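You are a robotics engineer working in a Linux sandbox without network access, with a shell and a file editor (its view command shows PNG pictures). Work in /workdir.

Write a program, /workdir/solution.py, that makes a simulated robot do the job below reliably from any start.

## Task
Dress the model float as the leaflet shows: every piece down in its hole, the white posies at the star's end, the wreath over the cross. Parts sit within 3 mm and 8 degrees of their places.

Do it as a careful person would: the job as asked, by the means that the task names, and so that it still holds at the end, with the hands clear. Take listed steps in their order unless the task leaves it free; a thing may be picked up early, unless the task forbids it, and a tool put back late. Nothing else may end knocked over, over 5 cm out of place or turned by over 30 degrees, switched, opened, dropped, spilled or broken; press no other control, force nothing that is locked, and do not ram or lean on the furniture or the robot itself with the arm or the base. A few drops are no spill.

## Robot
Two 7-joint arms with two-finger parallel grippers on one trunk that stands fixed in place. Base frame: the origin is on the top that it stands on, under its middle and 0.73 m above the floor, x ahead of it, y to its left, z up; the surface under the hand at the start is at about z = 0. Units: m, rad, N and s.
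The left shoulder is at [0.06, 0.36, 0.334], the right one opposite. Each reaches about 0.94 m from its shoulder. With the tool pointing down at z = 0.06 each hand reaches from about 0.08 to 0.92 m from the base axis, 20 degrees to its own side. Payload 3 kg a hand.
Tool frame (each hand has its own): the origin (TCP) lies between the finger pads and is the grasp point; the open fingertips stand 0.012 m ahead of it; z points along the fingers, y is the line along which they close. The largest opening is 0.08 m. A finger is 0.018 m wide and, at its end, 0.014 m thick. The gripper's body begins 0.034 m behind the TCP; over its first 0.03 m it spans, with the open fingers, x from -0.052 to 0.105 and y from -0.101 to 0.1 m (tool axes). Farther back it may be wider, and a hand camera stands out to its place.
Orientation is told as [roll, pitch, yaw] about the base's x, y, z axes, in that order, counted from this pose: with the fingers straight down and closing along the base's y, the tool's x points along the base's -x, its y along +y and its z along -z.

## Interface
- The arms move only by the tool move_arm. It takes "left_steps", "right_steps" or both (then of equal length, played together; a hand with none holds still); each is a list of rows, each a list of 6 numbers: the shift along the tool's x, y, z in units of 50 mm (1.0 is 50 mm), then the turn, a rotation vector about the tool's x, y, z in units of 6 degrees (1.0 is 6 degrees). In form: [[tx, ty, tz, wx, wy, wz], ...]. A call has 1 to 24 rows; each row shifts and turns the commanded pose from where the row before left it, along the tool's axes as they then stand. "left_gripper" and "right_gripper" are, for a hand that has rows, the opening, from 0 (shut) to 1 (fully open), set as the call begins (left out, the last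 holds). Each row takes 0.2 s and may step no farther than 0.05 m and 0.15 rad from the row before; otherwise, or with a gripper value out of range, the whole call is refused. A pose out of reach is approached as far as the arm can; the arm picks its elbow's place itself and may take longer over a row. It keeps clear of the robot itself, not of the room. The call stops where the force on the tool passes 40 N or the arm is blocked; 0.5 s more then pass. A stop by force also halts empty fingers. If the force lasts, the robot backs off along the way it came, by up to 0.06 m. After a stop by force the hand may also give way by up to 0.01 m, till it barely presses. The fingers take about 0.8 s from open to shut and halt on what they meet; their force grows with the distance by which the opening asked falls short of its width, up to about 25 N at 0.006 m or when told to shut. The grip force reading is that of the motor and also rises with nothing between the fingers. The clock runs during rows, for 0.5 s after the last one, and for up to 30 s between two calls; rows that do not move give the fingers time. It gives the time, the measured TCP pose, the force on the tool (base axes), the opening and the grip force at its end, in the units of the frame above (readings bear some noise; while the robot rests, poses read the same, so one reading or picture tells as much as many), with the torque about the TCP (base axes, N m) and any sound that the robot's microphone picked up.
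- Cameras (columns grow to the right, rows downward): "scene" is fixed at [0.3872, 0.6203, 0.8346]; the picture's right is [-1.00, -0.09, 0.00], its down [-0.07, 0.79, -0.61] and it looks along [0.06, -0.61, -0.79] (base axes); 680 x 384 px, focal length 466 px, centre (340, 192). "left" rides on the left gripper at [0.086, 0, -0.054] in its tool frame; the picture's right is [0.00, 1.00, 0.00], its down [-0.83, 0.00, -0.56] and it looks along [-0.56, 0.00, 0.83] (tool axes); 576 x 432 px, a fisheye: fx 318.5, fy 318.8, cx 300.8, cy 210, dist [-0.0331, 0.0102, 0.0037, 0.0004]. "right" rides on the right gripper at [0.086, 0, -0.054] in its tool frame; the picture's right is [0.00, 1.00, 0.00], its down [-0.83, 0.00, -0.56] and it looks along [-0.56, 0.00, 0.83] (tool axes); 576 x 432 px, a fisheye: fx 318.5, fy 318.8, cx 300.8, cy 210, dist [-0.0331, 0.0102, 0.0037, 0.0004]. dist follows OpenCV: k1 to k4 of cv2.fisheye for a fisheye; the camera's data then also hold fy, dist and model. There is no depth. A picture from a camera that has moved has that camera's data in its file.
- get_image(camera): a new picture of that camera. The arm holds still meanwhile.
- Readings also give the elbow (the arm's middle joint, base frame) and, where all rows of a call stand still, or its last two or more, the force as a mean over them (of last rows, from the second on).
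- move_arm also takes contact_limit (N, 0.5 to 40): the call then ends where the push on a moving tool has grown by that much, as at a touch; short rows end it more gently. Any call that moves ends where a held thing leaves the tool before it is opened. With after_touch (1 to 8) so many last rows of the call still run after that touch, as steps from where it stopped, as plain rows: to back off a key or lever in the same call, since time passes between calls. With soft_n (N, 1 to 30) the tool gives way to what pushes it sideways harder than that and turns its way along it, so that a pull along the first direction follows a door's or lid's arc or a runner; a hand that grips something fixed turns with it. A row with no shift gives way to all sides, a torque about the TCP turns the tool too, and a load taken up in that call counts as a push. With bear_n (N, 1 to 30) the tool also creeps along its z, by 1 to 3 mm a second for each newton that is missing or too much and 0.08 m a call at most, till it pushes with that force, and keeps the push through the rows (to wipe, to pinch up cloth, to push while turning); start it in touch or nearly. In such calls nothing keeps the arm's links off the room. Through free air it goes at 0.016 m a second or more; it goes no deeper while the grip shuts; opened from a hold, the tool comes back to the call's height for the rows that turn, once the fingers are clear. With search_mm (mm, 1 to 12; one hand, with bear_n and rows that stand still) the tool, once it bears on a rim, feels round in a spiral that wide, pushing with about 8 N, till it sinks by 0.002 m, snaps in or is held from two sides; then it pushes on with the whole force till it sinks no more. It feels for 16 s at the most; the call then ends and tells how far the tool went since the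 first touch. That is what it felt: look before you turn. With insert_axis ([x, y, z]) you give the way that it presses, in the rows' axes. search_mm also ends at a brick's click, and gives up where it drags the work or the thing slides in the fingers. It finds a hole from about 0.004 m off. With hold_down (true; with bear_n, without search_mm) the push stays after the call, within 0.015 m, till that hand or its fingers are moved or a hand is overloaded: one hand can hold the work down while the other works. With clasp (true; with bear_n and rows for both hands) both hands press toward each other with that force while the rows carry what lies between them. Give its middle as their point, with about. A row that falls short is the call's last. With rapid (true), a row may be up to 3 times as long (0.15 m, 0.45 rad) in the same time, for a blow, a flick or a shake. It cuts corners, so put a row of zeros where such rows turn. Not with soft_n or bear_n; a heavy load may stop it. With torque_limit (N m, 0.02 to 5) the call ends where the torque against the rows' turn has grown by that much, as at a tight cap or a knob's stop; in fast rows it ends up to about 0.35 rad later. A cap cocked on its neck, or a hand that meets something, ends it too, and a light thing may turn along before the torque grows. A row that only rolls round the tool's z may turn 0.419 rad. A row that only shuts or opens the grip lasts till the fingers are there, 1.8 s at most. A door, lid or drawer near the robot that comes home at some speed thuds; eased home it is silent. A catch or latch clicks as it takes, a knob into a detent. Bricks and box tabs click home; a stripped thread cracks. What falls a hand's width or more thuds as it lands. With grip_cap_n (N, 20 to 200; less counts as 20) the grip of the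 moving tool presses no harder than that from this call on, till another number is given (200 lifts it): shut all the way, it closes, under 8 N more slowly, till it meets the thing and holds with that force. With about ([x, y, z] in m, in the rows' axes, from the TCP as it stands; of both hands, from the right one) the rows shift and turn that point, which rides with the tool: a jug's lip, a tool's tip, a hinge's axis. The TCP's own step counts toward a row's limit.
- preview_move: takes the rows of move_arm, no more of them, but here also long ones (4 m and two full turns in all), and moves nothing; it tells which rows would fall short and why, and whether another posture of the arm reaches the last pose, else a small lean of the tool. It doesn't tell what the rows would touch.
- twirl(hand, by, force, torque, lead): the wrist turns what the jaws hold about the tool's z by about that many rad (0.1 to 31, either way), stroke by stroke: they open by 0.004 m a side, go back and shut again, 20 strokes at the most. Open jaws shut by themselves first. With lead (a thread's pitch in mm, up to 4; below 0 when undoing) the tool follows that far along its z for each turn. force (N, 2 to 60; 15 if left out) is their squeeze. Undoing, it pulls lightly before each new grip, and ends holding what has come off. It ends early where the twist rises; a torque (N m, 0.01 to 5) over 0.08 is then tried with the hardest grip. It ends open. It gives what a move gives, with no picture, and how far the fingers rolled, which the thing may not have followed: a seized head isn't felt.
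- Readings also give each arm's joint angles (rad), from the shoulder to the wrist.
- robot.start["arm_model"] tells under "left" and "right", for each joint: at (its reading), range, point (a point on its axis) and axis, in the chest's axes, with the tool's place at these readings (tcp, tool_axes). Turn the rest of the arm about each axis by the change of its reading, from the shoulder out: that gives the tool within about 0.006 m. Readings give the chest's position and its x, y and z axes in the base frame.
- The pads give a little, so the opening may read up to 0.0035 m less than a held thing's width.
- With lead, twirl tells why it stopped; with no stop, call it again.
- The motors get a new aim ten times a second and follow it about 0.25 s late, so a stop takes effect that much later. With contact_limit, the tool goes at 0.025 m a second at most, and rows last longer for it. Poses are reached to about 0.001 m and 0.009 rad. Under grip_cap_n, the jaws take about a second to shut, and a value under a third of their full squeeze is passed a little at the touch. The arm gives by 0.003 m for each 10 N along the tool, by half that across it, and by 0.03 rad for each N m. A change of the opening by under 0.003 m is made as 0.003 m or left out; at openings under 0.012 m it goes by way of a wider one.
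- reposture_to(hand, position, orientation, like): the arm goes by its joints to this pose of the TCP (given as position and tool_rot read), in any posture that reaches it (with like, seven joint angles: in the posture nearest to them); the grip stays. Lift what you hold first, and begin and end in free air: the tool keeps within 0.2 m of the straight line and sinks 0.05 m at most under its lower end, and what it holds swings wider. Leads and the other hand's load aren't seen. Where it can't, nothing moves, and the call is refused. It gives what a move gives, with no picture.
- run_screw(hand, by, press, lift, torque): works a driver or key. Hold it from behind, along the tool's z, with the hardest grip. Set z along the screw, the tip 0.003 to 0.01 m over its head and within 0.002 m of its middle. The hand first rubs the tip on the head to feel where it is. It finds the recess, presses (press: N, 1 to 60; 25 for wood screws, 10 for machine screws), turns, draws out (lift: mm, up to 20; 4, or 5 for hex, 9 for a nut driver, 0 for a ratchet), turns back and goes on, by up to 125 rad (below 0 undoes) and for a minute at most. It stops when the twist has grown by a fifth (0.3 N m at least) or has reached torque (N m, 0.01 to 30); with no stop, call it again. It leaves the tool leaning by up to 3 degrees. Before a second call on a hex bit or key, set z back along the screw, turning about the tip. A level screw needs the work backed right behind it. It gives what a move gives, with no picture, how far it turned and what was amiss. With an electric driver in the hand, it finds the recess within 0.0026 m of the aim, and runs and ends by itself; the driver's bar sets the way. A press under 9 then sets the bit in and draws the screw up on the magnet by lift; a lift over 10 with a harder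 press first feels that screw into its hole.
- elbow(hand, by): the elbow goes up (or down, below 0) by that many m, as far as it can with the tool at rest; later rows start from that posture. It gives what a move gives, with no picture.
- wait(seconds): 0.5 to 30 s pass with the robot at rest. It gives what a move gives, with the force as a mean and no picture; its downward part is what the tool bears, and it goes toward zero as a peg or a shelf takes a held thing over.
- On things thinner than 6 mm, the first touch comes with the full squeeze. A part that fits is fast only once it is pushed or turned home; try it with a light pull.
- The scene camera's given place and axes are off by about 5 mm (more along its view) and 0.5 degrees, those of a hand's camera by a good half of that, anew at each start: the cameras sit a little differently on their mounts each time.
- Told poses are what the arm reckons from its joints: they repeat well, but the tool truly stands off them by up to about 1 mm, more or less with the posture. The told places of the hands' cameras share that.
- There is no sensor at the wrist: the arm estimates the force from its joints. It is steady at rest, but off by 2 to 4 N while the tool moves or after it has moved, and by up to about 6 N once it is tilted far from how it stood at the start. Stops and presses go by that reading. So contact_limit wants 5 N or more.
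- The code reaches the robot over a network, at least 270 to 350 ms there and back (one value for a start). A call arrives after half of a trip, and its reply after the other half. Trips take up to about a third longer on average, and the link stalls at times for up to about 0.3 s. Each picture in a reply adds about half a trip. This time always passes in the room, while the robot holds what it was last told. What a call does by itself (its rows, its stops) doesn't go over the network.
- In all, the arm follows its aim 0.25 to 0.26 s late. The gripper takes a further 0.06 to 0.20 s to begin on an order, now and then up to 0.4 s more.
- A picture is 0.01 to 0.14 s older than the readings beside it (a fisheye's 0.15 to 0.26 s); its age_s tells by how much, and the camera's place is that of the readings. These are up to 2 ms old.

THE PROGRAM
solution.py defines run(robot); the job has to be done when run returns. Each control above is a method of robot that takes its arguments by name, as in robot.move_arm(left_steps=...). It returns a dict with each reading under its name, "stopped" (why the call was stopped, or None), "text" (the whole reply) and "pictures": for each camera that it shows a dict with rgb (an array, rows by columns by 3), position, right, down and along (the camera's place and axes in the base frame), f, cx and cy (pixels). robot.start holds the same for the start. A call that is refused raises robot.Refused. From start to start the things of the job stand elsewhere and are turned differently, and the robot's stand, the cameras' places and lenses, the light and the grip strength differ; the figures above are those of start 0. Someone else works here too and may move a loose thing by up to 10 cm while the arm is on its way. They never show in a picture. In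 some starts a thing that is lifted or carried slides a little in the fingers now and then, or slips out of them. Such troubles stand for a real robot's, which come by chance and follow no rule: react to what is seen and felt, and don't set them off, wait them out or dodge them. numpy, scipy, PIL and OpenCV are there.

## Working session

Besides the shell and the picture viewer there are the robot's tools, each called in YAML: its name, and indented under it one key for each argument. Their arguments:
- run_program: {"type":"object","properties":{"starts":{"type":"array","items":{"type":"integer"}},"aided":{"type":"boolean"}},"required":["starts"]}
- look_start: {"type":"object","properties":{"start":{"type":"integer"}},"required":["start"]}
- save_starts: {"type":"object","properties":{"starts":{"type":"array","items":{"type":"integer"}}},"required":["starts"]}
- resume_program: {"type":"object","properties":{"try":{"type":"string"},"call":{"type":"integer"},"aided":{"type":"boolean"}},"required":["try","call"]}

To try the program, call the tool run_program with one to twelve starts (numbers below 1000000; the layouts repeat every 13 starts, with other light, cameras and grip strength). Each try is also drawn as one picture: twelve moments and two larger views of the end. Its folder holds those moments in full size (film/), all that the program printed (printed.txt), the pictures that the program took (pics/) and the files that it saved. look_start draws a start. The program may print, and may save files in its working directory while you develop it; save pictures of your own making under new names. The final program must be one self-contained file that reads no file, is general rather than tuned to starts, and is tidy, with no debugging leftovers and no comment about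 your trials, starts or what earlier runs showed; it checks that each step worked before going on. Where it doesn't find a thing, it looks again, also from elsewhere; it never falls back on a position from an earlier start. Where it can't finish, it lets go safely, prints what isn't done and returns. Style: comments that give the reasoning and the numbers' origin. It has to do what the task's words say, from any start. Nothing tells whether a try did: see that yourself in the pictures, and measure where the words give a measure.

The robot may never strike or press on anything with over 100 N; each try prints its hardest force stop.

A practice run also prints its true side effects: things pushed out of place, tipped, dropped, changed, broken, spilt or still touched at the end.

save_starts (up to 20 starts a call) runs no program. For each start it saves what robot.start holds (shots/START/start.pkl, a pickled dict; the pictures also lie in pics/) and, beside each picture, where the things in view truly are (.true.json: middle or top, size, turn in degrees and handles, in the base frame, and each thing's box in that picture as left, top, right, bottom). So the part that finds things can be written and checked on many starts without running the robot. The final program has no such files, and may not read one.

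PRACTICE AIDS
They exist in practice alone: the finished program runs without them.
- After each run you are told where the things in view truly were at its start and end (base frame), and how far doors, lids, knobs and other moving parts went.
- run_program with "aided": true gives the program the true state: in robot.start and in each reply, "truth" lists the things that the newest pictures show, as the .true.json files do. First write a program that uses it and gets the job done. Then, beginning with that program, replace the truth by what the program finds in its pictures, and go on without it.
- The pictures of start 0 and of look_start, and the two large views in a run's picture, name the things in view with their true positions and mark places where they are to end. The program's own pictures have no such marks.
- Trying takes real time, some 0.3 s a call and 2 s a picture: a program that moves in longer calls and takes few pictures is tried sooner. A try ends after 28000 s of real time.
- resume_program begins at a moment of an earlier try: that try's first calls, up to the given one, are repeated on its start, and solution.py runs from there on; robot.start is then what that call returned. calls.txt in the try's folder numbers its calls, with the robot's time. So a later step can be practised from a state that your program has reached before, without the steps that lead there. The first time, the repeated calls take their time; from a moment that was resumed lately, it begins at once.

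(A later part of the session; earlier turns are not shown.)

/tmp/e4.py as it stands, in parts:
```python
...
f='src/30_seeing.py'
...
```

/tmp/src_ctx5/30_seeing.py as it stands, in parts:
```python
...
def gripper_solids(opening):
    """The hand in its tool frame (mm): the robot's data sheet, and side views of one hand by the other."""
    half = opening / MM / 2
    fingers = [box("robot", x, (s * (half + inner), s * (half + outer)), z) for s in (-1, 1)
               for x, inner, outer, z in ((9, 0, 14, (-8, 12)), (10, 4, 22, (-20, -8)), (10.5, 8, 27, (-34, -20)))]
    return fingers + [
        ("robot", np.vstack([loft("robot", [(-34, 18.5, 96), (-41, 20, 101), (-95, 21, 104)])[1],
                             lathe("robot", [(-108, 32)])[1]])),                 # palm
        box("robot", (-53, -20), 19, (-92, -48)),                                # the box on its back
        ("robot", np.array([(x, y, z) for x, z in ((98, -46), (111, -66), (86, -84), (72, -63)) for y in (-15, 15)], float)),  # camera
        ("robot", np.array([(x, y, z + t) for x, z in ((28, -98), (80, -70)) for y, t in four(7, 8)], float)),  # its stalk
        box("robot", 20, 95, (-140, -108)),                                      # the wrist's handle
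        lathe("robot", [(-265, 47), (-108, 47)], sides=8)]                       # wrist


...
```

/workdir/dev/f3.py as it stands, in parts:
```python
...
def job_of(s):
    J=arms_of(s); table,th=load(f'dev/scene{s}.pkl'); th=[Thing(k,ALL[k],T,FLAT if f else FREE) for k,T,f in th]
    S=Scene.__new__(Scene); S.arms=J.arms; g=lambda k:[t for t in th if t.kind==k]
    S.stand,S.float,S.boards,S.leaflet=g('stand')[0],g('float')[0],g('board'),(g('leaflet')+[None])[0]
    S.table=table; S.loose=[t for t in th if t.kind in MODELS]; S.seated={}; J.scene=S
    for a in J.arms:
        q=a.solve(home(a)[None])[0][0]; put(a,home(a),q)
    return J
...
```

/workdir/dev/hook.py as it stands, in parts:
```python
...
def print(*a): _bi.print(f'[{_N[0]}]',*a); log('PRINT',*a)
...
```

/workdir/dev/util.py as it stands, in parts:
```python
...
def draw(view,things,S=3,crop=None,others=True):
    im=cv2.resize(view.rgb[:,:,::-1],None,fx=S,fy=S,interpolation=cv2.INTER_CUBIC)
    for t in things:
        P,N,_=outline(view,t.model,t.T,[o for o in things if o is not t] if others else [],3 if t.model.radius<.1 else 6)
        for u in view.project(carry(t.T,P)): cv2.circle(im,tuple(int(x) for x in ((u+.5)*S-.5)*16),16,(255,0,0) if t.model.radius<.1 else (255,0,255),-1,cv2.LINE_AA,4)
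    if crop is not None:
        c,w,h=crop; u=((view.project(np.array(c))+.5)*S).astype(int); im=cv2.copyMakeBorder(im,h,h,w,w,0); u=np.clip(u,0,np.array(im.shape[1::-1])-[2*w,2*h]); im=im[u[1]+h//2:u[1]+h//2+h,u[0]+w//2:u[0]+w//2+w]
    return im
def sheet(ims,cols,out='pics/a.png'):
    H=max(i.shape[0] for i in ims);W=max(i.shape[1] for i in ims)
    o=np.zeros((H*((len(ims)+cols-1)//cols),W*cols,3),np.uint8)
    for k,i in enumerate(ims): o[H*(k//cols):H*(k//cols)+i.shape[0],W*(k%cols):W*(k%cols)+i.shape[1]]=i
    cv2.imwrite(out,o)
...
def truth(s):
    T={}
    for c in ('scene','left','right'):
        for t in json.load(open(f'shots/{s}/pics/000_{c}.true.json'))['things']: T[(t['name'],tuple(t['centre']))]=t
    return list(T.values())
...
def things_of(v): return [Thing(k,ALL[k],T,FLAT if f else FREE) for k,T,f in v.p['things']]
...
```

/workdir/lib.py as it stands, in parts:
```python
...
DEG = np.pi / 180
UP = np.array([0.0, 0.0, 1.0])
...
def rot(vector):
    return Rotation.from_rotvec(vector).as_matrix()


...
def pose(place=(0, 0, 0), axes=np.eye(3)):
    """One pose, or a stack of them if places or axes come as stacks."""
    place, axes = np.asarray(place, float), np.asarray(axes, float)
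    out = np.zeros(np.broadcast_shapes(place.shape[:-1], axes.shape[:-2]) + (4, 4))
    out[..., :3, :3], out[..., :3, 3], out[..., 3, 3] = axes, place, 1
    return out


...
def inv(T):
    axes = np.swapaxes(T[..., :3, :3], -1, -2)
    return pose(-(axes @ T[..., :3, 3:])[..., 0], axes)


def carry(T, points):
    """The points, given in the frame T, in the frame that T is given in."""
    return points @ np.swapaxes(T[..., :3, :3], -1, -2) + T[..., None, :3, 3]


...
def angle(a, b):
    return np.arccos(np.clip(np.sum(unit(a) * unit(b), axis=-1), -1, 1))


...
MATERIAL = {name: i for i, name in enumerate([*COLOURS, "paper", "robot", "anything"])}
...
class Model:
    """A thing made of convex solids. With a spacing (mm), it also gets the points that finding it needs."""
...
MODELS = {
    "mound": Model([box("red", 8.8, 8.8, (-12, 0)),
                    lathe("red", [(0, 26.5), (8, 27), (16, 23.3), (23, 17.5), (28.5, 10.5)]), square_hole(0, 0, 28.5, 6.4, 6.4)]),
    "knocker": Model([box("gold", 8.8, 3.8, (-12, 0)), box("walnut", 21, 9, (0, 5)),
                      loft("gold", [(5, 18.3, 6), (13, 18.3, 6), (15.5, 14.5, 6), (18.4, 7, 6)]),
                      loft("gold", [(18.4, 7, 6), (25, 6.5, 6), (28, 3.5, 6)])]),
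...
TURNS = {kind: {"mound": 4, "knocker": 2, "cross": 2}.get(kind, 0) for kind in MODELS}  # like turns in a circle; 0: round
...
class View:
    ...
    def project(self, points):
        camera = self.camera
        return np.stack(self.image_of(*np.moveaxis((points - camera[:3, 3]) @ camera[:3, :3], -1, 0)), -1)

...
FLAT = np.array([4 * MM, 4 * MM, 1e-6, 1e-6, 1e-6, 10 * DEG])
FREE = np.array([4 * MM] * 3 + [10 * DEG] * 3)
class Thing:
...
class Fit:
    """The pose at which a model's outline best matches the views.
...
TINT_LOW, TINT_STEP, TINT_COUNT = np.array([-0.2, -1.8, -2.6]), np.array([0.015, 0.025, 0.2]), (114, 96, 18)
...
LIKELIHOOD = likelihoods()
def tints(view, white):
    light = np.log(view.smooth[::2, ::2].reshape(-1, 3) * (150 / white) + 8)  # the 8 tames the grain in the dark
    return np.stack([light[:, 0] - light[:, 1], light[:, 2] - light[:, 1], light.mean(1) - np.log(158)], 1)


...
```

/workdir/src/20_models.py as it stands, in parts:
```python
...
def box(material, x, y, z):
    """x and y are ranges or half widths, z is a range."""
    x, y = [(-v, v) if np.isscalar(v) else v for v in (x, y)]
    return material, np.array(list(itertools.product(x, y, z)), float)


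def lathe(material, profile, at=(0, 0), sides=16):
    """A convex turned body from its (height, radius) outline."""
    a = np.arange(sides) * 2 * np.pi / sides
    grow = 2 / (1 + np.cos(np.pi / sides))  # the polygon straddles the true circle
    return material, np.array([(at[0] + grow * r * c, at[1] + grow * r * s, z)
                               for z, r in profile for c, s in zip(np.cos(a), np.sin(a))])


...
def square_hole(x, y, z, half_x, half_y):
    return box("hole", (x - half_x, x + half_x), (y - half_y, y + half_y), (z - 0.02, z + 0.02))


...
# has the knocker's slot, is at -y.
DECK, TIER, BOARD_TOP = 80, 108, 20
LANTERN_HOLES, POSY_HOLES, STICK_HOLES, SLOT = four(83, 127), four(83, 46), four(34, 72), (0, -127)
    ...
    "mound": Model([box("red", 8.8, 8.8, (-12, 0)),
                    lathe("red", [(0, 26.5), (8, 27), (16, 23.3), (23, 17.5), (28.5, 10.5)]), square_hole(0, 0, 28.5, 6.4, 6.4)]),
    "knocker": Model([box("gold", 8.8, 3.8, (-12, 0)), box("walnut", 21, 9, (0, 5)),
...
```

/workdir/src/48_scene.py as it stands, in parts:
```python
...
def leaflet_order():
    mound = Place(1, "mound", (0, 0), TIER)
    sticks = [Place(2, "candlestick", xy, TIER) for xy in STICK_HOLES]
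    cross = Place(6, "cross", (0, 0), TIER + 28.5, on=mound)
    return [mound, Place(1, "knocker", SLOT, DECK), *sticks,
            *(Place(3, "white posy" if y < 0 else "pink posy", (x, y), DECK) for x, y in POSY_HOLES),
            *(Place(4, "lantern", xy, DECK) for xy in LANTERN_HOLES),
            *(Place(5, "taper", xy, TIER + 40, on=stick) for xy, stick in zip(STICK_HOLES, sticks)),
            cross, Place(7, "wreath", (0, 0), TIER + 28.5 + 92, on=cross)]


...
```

View /workdir/start0/pics/000_scene.png

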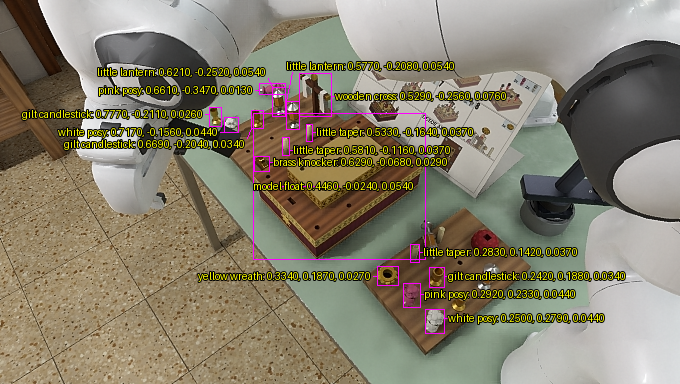

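```bash
cd /workdir && export OMP_NUM_THREADS=1 OPENBLAS_NUM_THREADS=1 && cat runs/015_*/log.txt | grep PRINT | sed 's/PRINT //' | cut -c1-90 | sort | uniq -c | sort -rn | head -30; cat > dev/t.py <<'E'
from dev.f3 import *
for s in STARTS:
    S=job_of(s).scene; out=[]
    for p in S.loose:
        if TURNS[p.kind]:
            b=min(S.boards,key=lambda b:np.linalg.norm(b.centre-p.centre)); R=inv(b.T)@p.T
            tr=[t for t in truth(s) if KIND.get(t['name'])==p.kind]
            out.append(f"{p.kind} at{(R[:3,3]*1e3).round()} yaw {yaw(R):.1f} tilt {angle(p.T[:3,2],UP)/DEG:.0f}"+(f" true {(tr[0]['yaw']-yaw(b.T)+45)%90-45:.1f}" if tr else ''))
    print(s,' | '.join(out))
E
python -m dev.t
```

```text
    106 Setback: there is no room to lay the knocker down.
     81 Setback: the left arm's order was refused: it found no way there; nothing moved.
     22 Setback: the left camera can't be brought over that spot.
     17 Setback: the right hand didn't get to its aim: it can't get there from its posture.
     15 Setback: there is no room to lay the pink posy down.
      8 Setback: there is no room to lay the white posy down.
      8 Setback: the right arm's order was refused: it found no way there; nothing moved.
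      6 Setback: there is no room to lay the mound down.
      5 Setback: the mound doesn't go into its place.
      5 Setback: the fingers didn't close on the mound as they should.
      3 Setback: the mound has slipped out of the fingers.
      2 Setback: the right hand didn't get to its aim: stopped in row 6 (right hand): the held thi
      2 Setback: the fingers didn't close on the white posy as they should.
      1 Setback: the right hand didn't get to its aim: stopped in row 8 (right hand): the held thi
      1 Setback: the right hand didn't get to its aim: stopped in row 23 (right hand): the held th
      1 Setback: the right hand didn't get to its aim: stopped in row 14 (right hand): the held th
      1 Setback: the right hand didn't get to its aim: stopped in row 1 (right hand): the held thi
      1 Setback: the right hand didn't get to its aim: stopped in row 1 (left hand): the held thin
      1 Setback: the right camera can't be brought over that spot.
      1 Setback: the left hand didn't get to its aim: stopped in row 9 (left hand): the held thing
      1 Setback: the left hand didn't get to its aim: stopped in row 7 (left hand): the held thing
      1 Setback: the left hand didn't get to its aim: stopped in row 4 (left hand): the held thing
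      1 Setback: the left hand didn't get to its aim: stopped in row 10 (left hand): the held thin
      1 Setback: the left hand didn't get to its aim: it can't get there from its posture.
      1 Setback: the hand met something on its way to the candlestick.
      1 Setback: the float isn't where it was.
      1 Setback: the fingers didn't close on the candlestick as they should.
      1 Setback: the candlestick doesn't go into its place.
      1 Setback: seen from near by, the mound can't be got at.
      1 Setback: seen from near by, the lantern can't be got at.
0 cross at[  -0. -102.   20.] yaw -0.2 tilt 0 true -0.0 | mound at[  0. 103.  20.] yaw 1.7 tilt 0 | knocker at[-62. 102.  20.] yaw 0.6 tilt 0 true -0.0
1 cross at[  -0. -102.   20.] yaw 0.2 tilt 0 true -0.0 | mound at[   0. -103.   20.] yaw 0.7 tilt 0 | knocker at[-62. 102.  20.] yaw -0.4 tilt 0 true -0.0
2 cross at[  -0. -102.   20.] yaw -0.3 tilt 0 true -0.1 | mound at[   0. -102.   20.] yaw 0.9 tilt 0 | knocker at[-64. 182.  10.] yaw 1.6 tilt 97 true 2.9
3 cross at[  -0. -102.   20.] yaw -0.2 tilt 0 true 0.1 | mound at[   0. -102.   20.] yaw 1.5 tilt 0 | knocker at[ 23. 180.  10.] yaw -4.8 tilt 97 true -5.9
4 cross at[  -0. -102.   20.] yaw 0.1 tilt 0 true 0.0 | mound at[   0. -103.   20.] yaw 0.9 tilt 0 | knocker at[-62. 102.  20.] yaw -0.4 tilt 0 true 0.0
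5 cross at[   0. -102.   20.] yaw -0.3 tilt 0 true 0.1 | mound at[ -0. 102.  20.] yaw -0.1 tilt 0 | knocker at[-114.   45.   10.] yaw 77.3 tilt 97 true -12.9
6 cross at[  -0. -102.   20.] yaw -0.1 tilt 0 true -0.0 | mound at[ -0. 103.  20.] yaw 0.8 tilt 0 | knocker at[-123.   91.   10.] yaw 72.2 tilt 97 true -17.0
7 cross at[  -0. -101.   20.] yaw 0.1 tilt 0 true -0.2 | mound at[ -0. 103.  20.] yaw 1.1 tilt 0 | knocker at[-62. 103.  20.] yaw -0.7 tilt 0 true -0.2
8 cross at[  -0. -102.   20.] yaw -0.0 tilt 0 true 0.1 | mound at[-120. -135.   15.] yaw -72.4 tilt 34 | knocker at[-116.   59.   10.] yaw 84.8 tilt 97 true -4.9
22 cross at[  -0. -102.   20.] yaw -0.4 tilt 0 true 0.0 | mound at[ -0. 102.  20.] yaw -0.5 tilt 0 | knocker at[-62. 102.  20.] yaw -0.4 tilt 0 true 0.0
10 cross at[  -0. -102.   20.] yaw -0.1 tilt 0 true -0.0 | mound at[   0. -103.   20.] yaw 1.2 tilt 0 | knocker at[ 18. 187.  10.] yaw -15.3 tilt 97 true -16.0
11 cross at[  -0. -102.   20.] yaw -0.0 tilt 0 true -0.4 | mound at[   0. -103.   20.] yaw 0.9 tilt 0 | knocker at[-24. 173.  10.] yaw -24.1 tilt 97 true -24.4
12 cross at[  -0. -102.   20.] yaw -0.4 tilt 0 true 0.5 | mound at[ -0. 103.  20.] yaw 0.5 tilt 0 | knocker at[ 24. 170.  10.] yaw 52.3 tilt 97 true -36.5
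```

```bash
cd /workdir && export OMP_NUM_THREADS=1 OPENBLAS_NUM_THREADS=1 && cat > dev/t.py <<'E'
from dev.sub import *
sub('src/20_models.py','''                    lathe("red", [(0, 26.5), (8, 27), (16, 23.3), (23, 17.5), (28.5, 10.5)]), square_hole(0, 0, 28.5, 6.4, 6.4)]),''',
'''                    lathe("red", [(0, 26.2), (6, 26.8), (12, 26.1), (18, 24.9), (24, 20.1), (MOUND, 14.3)], sides=20),
                    square_hole(0, 0, MOUND, 6.4, 6.4)]),''')
sub('src/20_models.py','DECK, TIER, BOARD_TOP = 80, 108, 20','DECK, TIER, BOARD_TOP, MOUND = 80, 108, 20, 29')
sub('src/48_scene.py','TIER + 28.5','TIER + MOUND',0)
cut('src/30_seeing.py','    fingers = [box("robot", x,','    return fingers + [','''    # Each finger's sections, from its tip back: z, half its width, and its inner and outer face from the pad.
    sections = [((12, 9, 0, 14), (-8, 9, 0, 14)), ((-8, 9, 6, 15), (-18, 10, 6, 21)),
                ((-18, 10, 6, 21), (-28, 10.5, 6, 26.5), (-34, 10.5, 6, 26.5))]
    fingers = [("robot", np.array([(x, s * (half + y), z) for z, width, *faces in part for x in (-width, width) for y in faces]))
               for s in (-1, 1) for part in sections]
''')
E
python -m dev.t && ./build.sh && grep -n "mound" runs/015_start5/log.txt | head -30; grep -n "mound" runs/015_start2/log.txt | head -24
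```

```text
67:  chose <mound [168.  95.  28.] right head14 m9.0 tilt0 op61 sk0 ptilt0> 2.3s
68:> take <mound [168.  95.  28.] right head14 m9.0 tilt0 op61 sk0 ptilt0> 
81:      fit measure mound n125 s0.70 w0.68 d[-0.8  0.8  0. ] r[-0.   0.  -0.2] 
82:  chose <mound [168.  95.  28.] right head14 m9.0 tilt0 op61 sk0 ptilt0> 1.8s
92:      fit measure mound n169 s0.61 w0.58 d[-0.3  0.1  0. ] r[ 0.   0.  -0.3] 
97:      fit find_load mound n202 s0.59 w0.53 d[ 1.  -0.5  2.1] r[-0.3  3.4 -0.9] 
98:      load mound [ 0.1  0.5 12.6] [ 0.06 -0.   -1.  ] s0.59
104:      fit find_load mound n205 s0.66 w0.59 d[-1.4 -1.2  2.7] r[-1.8 -3.3 -2.7] 
105:      load mound [ 0.8 -1.6 12.5] [ 0.06 -0.02 -1.  ] s0.66
122:  searched: missing {} ['mound[ 467. -482.   22.]FREE 0.88']
123:  chose <mound [ 467. -482.   22.] right head14 m9.0 tilt1 op61 sk0 ptilt1> 2.0s
124:> take <mound [ 467. -482.   22.] right head14 m9.0 tilt1 op61 sk0 ptilt1> 
135:      fit measure mound n369 s0.82 w0.82 d[ 0.2 -0.  -0.4] r[0.3 0.7 0.5] 
136:  chose <mound [ 468. -482.   21.] right head14 m9.0 tilt1 op61 sk0 ptilt1> 1.5s
141:      fit measure mound n533 s0.79 w0.78 d[ 0.  -0.  -0.2] r[-0.1 -0.3 -0.2] 
146:      fit find_load mound n199 s0.71 w0.66 d[-1.4 -1.3  1.7] r[ 1.1 -3.7 -0.3] 
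147:      load mound [ 0.6 -1.1 12. ] [ 0.07 -0.02 -1.  ] s0.71
181:  scene float [384. -38.] 130.8 boards 2 seated 0 missing {} odd ['white posy[ 656. -314.   12.]', 'knocker[547. -67.   9.]', 'pink posy[ 787. -205.   12.]', 'lantern[105. 229.  11.]FREE', 'mound[ 466. -627.   22.]'] cpu 17
182:  chose <mound [ 466. -627.   22.] right head14 m9.0 tilt21 op61 sk0 ptilt34> 17.4s
183:> take <mound [ 466. -627.   22.] right head14 m9.0 tilt21 op61 sk0 ptilt34> 
186:      fit measure mound n116 s0.54 w0.49 d[1.7 2.2 0. ] r[ 0.  -0.  -6.9] 
187:  chose <mound [ 468. -625.   22.] right head14 m9.0 tilt21 op61 sk0 ptilt34> 17.7s
191:      fit measure mound n156 s0.54 w0.45 d[-0.  -0.4  0. ] r[ 0.   0.  -2.3] 
196:      fit find_load mound n157 s0.11 w0.13 d[-0.5  0.  -0.6] r[-0.2 -0.5  2.5] 
197:      load mound [14.4 -6.6 36.5] [-0.58  0.19 -0.79] s0.30
201:PRINT Setback: the mound has slipped out of the fingers.
235:  chose <mound [ 466. -626.   20.] right head14 m9.0 tilt0 op61 sk0 ptilt0> 1.8s
236:> take <mound [ 466. -626.   20.] right head14 m9.0 tilt0 op61 sk0 ptilt0> 
240:      fit measure mound n122 s0.58 w0.58 d[ 2.3 -4.7  0. ] r[ 0.  -0.  -0.9] 
241:  chose <mound [ 468. -630.   20.] right head14 m9.0 tilt0 op61 sk0 ptilt0> 1.4s
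66:  chose <mound [155.  95.  28.] right head14 m9.0 tilt0 op61 sk0 ptilt0> 2.5s
67:> take <mound [155.  95.  28.] right head14 m9.0 tilt0 op61 sk0 ptilt0> 
81:      fit measure mound n120 s0.67 w0.64 d[-0.3  0.4  0. ] r[ 0.   0.  -0.2] 
82:  chose <mound [154.  94.  28.] right head14 m9.0 tilt0 op61 sk0 ptilt0> 2.1s
91:      fit measure mound n155 s0.66 w0.61 d[-0.1 -0.   0. ] r[-0.   0.   0.5] 
96:      fit find_load mound n209 s0.59 w0.55 d[ 0.6 -1.5  2. ] r[0.3 3.  3.2] 
97:      load mound [-0.3  1.4 12. ] [ 0.05  0.   -1.  ] s0.59
105:      fit find_load mound n202 s0.67 w0.59 d[ 1.1 -0.4  2.3] r[ 2.6 -2.4 -0. ] 
106:      load mound [-0.5 -1.1 11.7] [ 0.06 -0.   -1.  ] s0.67
123:  searched: missing {} ['mound[ 512. -421.   22.]FREE 0.88']
124:  chose <mound [ 512. -421.   22.] right head14 m9.0 tilt1 op61 sk0 ptilt1> 2.0s
125:> take <mound [ 512. -421.   22.] right head14 m9.0 tilt1 op61 sk0 ptilt1> 
136:      fit measure mound n357 s0.82 w0.82 d[ 0.4  0.3 -0.7] r[ 1.3  0.4 -0.7] 
137:  chose <mound [ 512. -420.   21.] right head14 m9.0 tilt1 op61 sk0 ptilt1> 1.4s
141:      fit measure mound n531 s0.75 w0.73 d[ 0.  -0.2  0.3] r[-0.  -0.1  0.3] 
146:      fit find_load mound n195 s0.68 w0.59 d[ 0.3 -1.6  1.3] r[ 0.6 -3.3 -1.9] 
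147:      load mound [-0.6 -1.6 12.8] [ 0.06  0.01 -1.  ] s0.68
151:      fit find_load mound n201 s0.68 w0.61 d[ 0.9 -1.3  1.6] r[ 2.3 -2.3 -1.2] 
152:      load mound [ 0.6 -1.5 13. ] [ 0.06  0.   -1.  ] s0.68
171:  searched: missing {} ['mound[ 509. -423.   22.]FREE 0.88']
172:  chose <mound [ 509. -423.   22.] right head14 m9.0 tilt1 op61 sk0 ptilt1> 2.2s
173:> take <mound [ 509. -423.   22.] right head14 m9.0 tilt1 op61 sk0 ptilt1> 
184:      fit measure mound n362 s0.82 w0.81 d[ 0.5  0.5 -0.4] r[0.7 0.1 0.4] 
185:  chose <mound [ 510. -422.   21.] right head14 m9.0 tilt0 op61 sk0 ptilt0> 1.4s
```

```bash
cd /workdir && sed -n 182,204p runs/015_start5/log.txt | cut -c1-190; echo; grep -n -E "mound|PRINT" runs/015_start8/log.txt | head -60 | cut -c1-170; cat dev/ov.py
```

```text
  chose <mound [ 466. -627.   22.] right head14 m9.0 tilt21 op61 sk0 ptilt34> 17.4s
> take <mound [ 466. -627.   22.] right head14 m9.0 tilt21 op61 sk0 ptilt34> 
    [167] t355 r move n18 grip=1.0 [ 461.8 -635.3  134.4] q [-0.5  0.2 -0.1  2.4 -0.2  0.6 -1.3] F [1. 0. 1.] w79.5   
    [168] look right v043
      fit measure mound n116 s0.54 w0.49 d[1.7 2.2 0. ] r[ 0.  -0.  -6.9] 
  chose <mound [ 468. -625.   22.] right head14 m9.0 tilt21 op61 sk0 ptilt34> 17.7s
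    [170] t376 r move n6 grip=0.76 [ 480.1 -627.8   82. ] q [-0.5  0.4 -0.   2.1 -0.1  0.9 -1.3] F [ 2. -0.  2.] w60.5   
    [171] look right v044
      fit confirm float n28 s0.76 w0.80 d[-0.2  1.4  0. ] r[-0.   0.  -0.4] true-err [-0.3 -0.7  0. ]
      fit measure mound n156 s0.54 w0.45 d[-0.  -0.4  0. ] r[ 0.   0.  -2.3] 
    [172] t379 r move n4 cont=6 [ 472.2 -625.4   29.2] q [-0.6  0.6 -0.   2.1 -0.1  0.8 -1.3] F [ 1. -1. -0.] w60.5   
    [173] t381 r move n1 grip=0.0 [ 472.1 -625.2   29.4] q [-0.5  0.6 -0.   2.1 -0.1  0.8 -1.3] F [ 0. -1. -0.] w54.2   
    [174] t383 r move n6 [ 471.8 -625.3   58.7] q [-0.6  0.5 -0.   2.1 -0.1  0.9 -1.3] F [-0.  0.  0.] w32.0 stopped in row 6 (right hand): the held thing left the tool  
    [175] look right v045
      fit find_load mound n157 s0.11 w0.13 d[-0.5  0.  -0.6] r[-0.2 -0.5  2.5] 
      load mound [14.4 -6.6 36.5] [-0.58  0.19 -0.79] s0.30
> lay_down right
    [177] t390 r move n20 [ 486.1 -542.7  126.9] q [-0.7  0.2  0.3  2.4 -0.1  0.7 -3. ] F [ 0. -1.  0.] w0.0   
    [178] look right v046
PRINT Setback: the mound has slipped out of the fingers.
> survey
    [180] t396 r move n24 [ 427.6 -530.5  364. ] q [-0.9 -0.5  0.5  2.4  0.2  1.2 -1.4] F [ 1. -2.  0.] w0.0   
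    [182] t399 r move n10 [ 400.  -519.8  380.6] q [-1.1 -0.7  0.5  2.5  0.3  1.3 -0.7] F [-0.  0. -1.] w0.0   

65:  scene float [421.  -5.] -50.6 boards 2 seated 0 missing {} odd ['mound[ 56. 168.  22.]', 'white posy[ 748. -220.   12.]', 'pink posy[ 653. -296.   12.]', 'knocker[55
66:  chose <mound [ 56. 168.  22.] right head14 m2.0 tilt50 op61 sk0 ptilt34> 2.3s
67:> take <mound [ 56. 168.  22.] right head14 m2.0 tilt50 op61 sk0 ptilt34> 
75:      fit measure mound n109 s0.58 w0.55 d[-0.1  0.8  0. ] r[ 0.   0.  -8.3] 
77:PRINT Setback: seen from near by, the mound can't be got at.
83:PRINT Setback: the right hand didn't get to its aim: it can't get there from its posture.
88:PRINT Setback: the right hand didn't get to its aim: it can't get there from its posture.
93:PRINT Setback: the right hand didn't get to its aim: it can't get there from its posture.
from dev.util import *
import sys
run=sys.argv[1]; ns=[int(a) for a in sys.argv[2:]]
S=1.5 if len(ns)<=4 else 1
sheet([over(run,n,S) for n in ns],2 if len(ns)<=4 else 3)
```

```bash
cd /workdir && export OMP_NUM_THREADS=1 OPENBLAS_NUM_THREADS=1 && sed -n 66,82p runs/015_start8/log.txt | cut -c1-170; cat > dev/t.py <<'E'
from dev.util import *
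ims=[]
for run,n in (('015_start5',43),('015_start5',44),('015_start5',45),('015_start8',19)):
    v=rv(run,n); th=things_of(v); m=[t for t in th if t.kind=='mound']
    if not m: ims.append(cv2.resize(v.rgb[:,:,::-1],(560,420))); continue
    m=m[0]; f=Fit(m.model,m.T,[v],FLAT,spreads=(6,4,2,1.5)); m.T=f.T; print(f.support,m.centre)
    ims.append(draw(v,[m],3,(m.centre,560,420)))
sheet(ims,2)
print(MODELS['mound'].rests[:,2,2:])
E
python -m dev.t
```

```text
  chose <mound [ 56. 168.  22.] right head14 m2.0 tilt50 op61 sk0 ptilt34> 2.3s
> take <mound [ 56. 168.  22.] right head14 m2.0 tilt50 op61 sk0 ptilt34> 
    [66] t140 l move n22 [401.8 520.5 378.9] q [ 0.1 -0.6 -0.5  2.5 -0.3  1.2 -0.2] F [-0. -0. -0.] w80.1   
    [67] t144 l repo n0 [565.7 597.4 396.9] q [ 1.5  0.  -1.9  1.9  0.   1.3 -0.8] F [-1. -0. -0.] w80.1   
    [69] t150 r move n24 grip=1.0 [366.5  37.8 232.4] q [ 0.4  0.   0.5  2.3  0.1  0.8 -1.5] F [-1. -1.  0.] w80.1   
    [71] t153 r move n10 grip=1.0 [125.  169.7 156. ] q [ 0.7  0.3  0.7  2.3 -0.1  0.7 -1.7] F [ 1.  0. -1.] w80.1   
    [72] look right v019
      fit confirm board n73 s0.83 w0.84 d[ 0.3  0.5 -0. ] r[ 0. -0.  0.] 
      fit measure lantern n191 s0.75 w0.73 d[-0.9  0.7  0. ] r[0.  0.  0.2] 
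      fit measure mound n109 s0.58 w0.55 d[-0.1  0.8  0. ] r[ 0.   0.  -8.3] 
  chose  2.6s
PRINT Setback: seen from near by, the mound can't be got at.
  chose <knocker [555. -54.   9.] right foot-2 m3.0 tilt23 op49 sk2 ptilt97> 5.2s
> take <knocker [555. -54.   9.] right foot-2 m3.0 tilt23 op49 sk2 ptilt97> 
    [73] t166 l repo n0 [400.1 519.9 379.3] q [-0.4 -0.6 -0.1  2.5 -0.   1.2 -0.4] F [-0.  1. -0.] w80.1   
    NOPATH right [125. 170. 156.] [567. -68. 141.]
    [74] t167 r move n5 [125.5 169.5 160.5] q [ 0.7  0.3  0.7  2.3 -0.1  0.7 -1.7] F [ 0.  0. -0.] w80.1   
0.7062250169688581 [ 0.47 -0.63  0.02]
0.636179409169577 [ 0.47 -0.63  0.02]
0.7803971258719858 [0.06 0.17 0.02]
[[ 1.    0.  ]
 [ 1.    0.01]
 [ 0.83  0.01]
 [ 0.75  0.02]
 [-0.12  0.03]
 [-0.19  0.03]
 [-0.76  0.03]
 [-1.    0.03]]
```

View /workdir/pics/a.png

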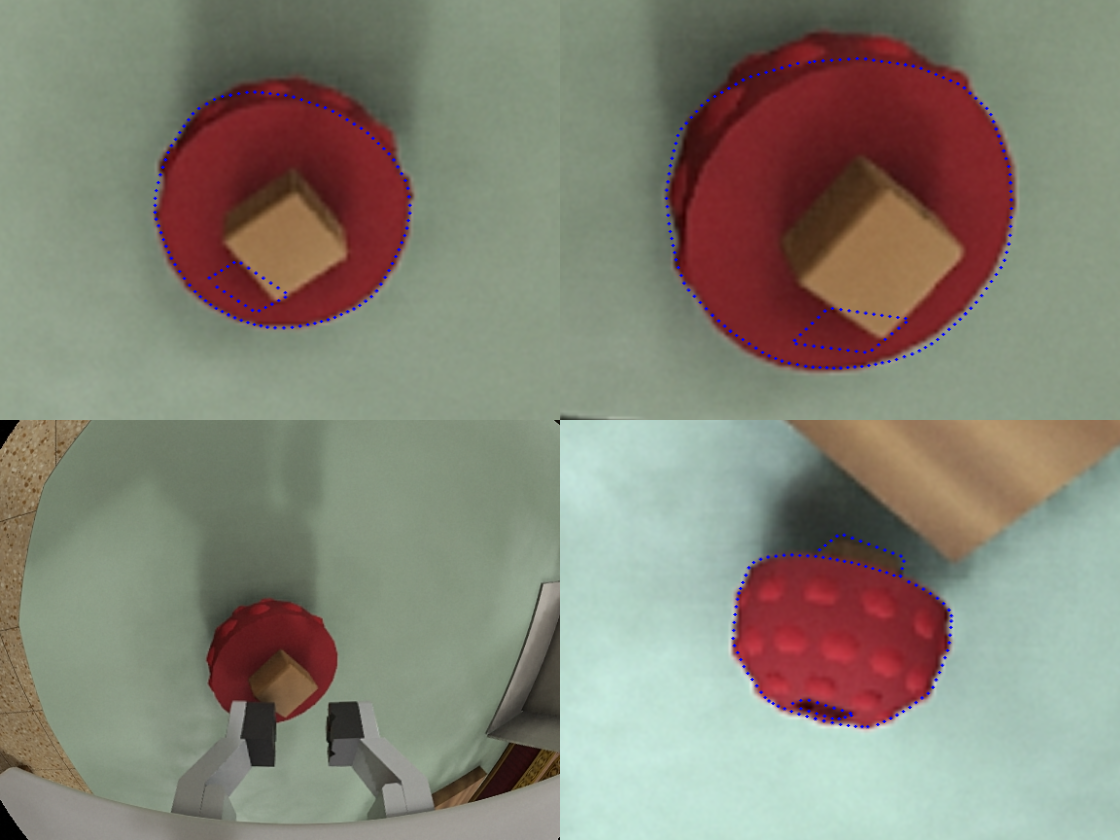

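```bash
cd /workdir && export OMP_NUM_THREADS=1 OPENBLAS_NUM_THREADS=1 && cat > dev/t.py <<'E'
from dev.util import *
V=[rv('015_start5',n) for n in (43,44)]
v=V[1]; t=tints(v,v.white).reshape(216,288,3)
m=[t_ for t_ in things_of(v) if t_.kind=='mound'][0]
u=v.project(m.centre); print(u)
x,y=(u/2).astype(int); r=t[y-25:y+25,x-25:x+25].reshape(-1,3); peg=r[(r[:,0]>.25)&(r[:,0]<.7)&(r[:,1]<-.15)]
print(len(peg),np.percentile(peg,[10,50,90],axis=0))
for name in('board','tier','deck','band','gold'):
    st=np.clip((peg-TINT_LOW)/TINT_STEP+.5,0,np.array(TINT_COUNT)-1).astype(int); print(name,LIKELIHOOD[MATERIAL[name],np.ravel_multi_index(st.T,TINT_COUNT)].mean())
from dev.util import lathe
best=[]
for half,depth in ((8.8,12),(9,12),(8.5,12),(8.8,14),(8.8,10),(9.1,13),(8.8,13)):
  M=Model([box("board",half,half,(-depth,0)),lathe("red",[(0,26.2),(6,26.8),(12,26.1),(18,24.9),(24,20.1),(29,14.3)],sides=20),square_hole(0,0,29,6.4,6.4)])
  fits=[]
  for yw in range(0,90,15):
    for tv in ((0,0),(.3,0),(-.3,0),(0,.3),(0,-.3)):
      A=rot((*tv,0))@rot(UP*yw*DEG)@rot((np.pi,0,0)); T=pose(m.centre*(1,1,0)+UP*.02-A@M.centre,A)
      fits.append(Fit(M,T,V,FREE*1.5,spreads=(8,6,4,2,1.5,1)))
  f=max(fits,key=lambda f:f.support); print(half,depth,round(f.support,3),angle(f.T[:3,2],UP)/DEG,carry(f.T,M.corners)[:,2].min()); best.append((f.support,M,f.T))
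_,M,T=max(best,key=lambda b:b[0]); th=Thing('mound',M,T)
sheet([draw(v,[th],4,(th.centre,560,520)) for v in V],2)
E
python -m dev.t
```

```text
[286.9  223.79]
516 [[ 0.35 -0.35 -1.1 ]
 [ 0.37 -0.25 -0.29]
 [ 0.49 -0.21 -0.24]]
board 3.0795846
tier -2.6656451
deck -1.1797324
band -2.2938385
gold -1.4257524
8.8 12 0.852 179.63979615033745 -0.000825705594904351
9 12 0.836 179.5984513200568 -0.0011333802776648735
8.5 12 0.844 179.02751693467442 -0.00045503483927705757
8.8 14 0.823 177.15884482345086 -0.0023878715356415205
8.8 10 0.832 176.68754700780642 -0.00023318924038493935
9.1 13 0.812 177.7269459546209 -0.00203622111373572
8.8 13 0.837 178.63697878357547 -0.001638540787271714
```

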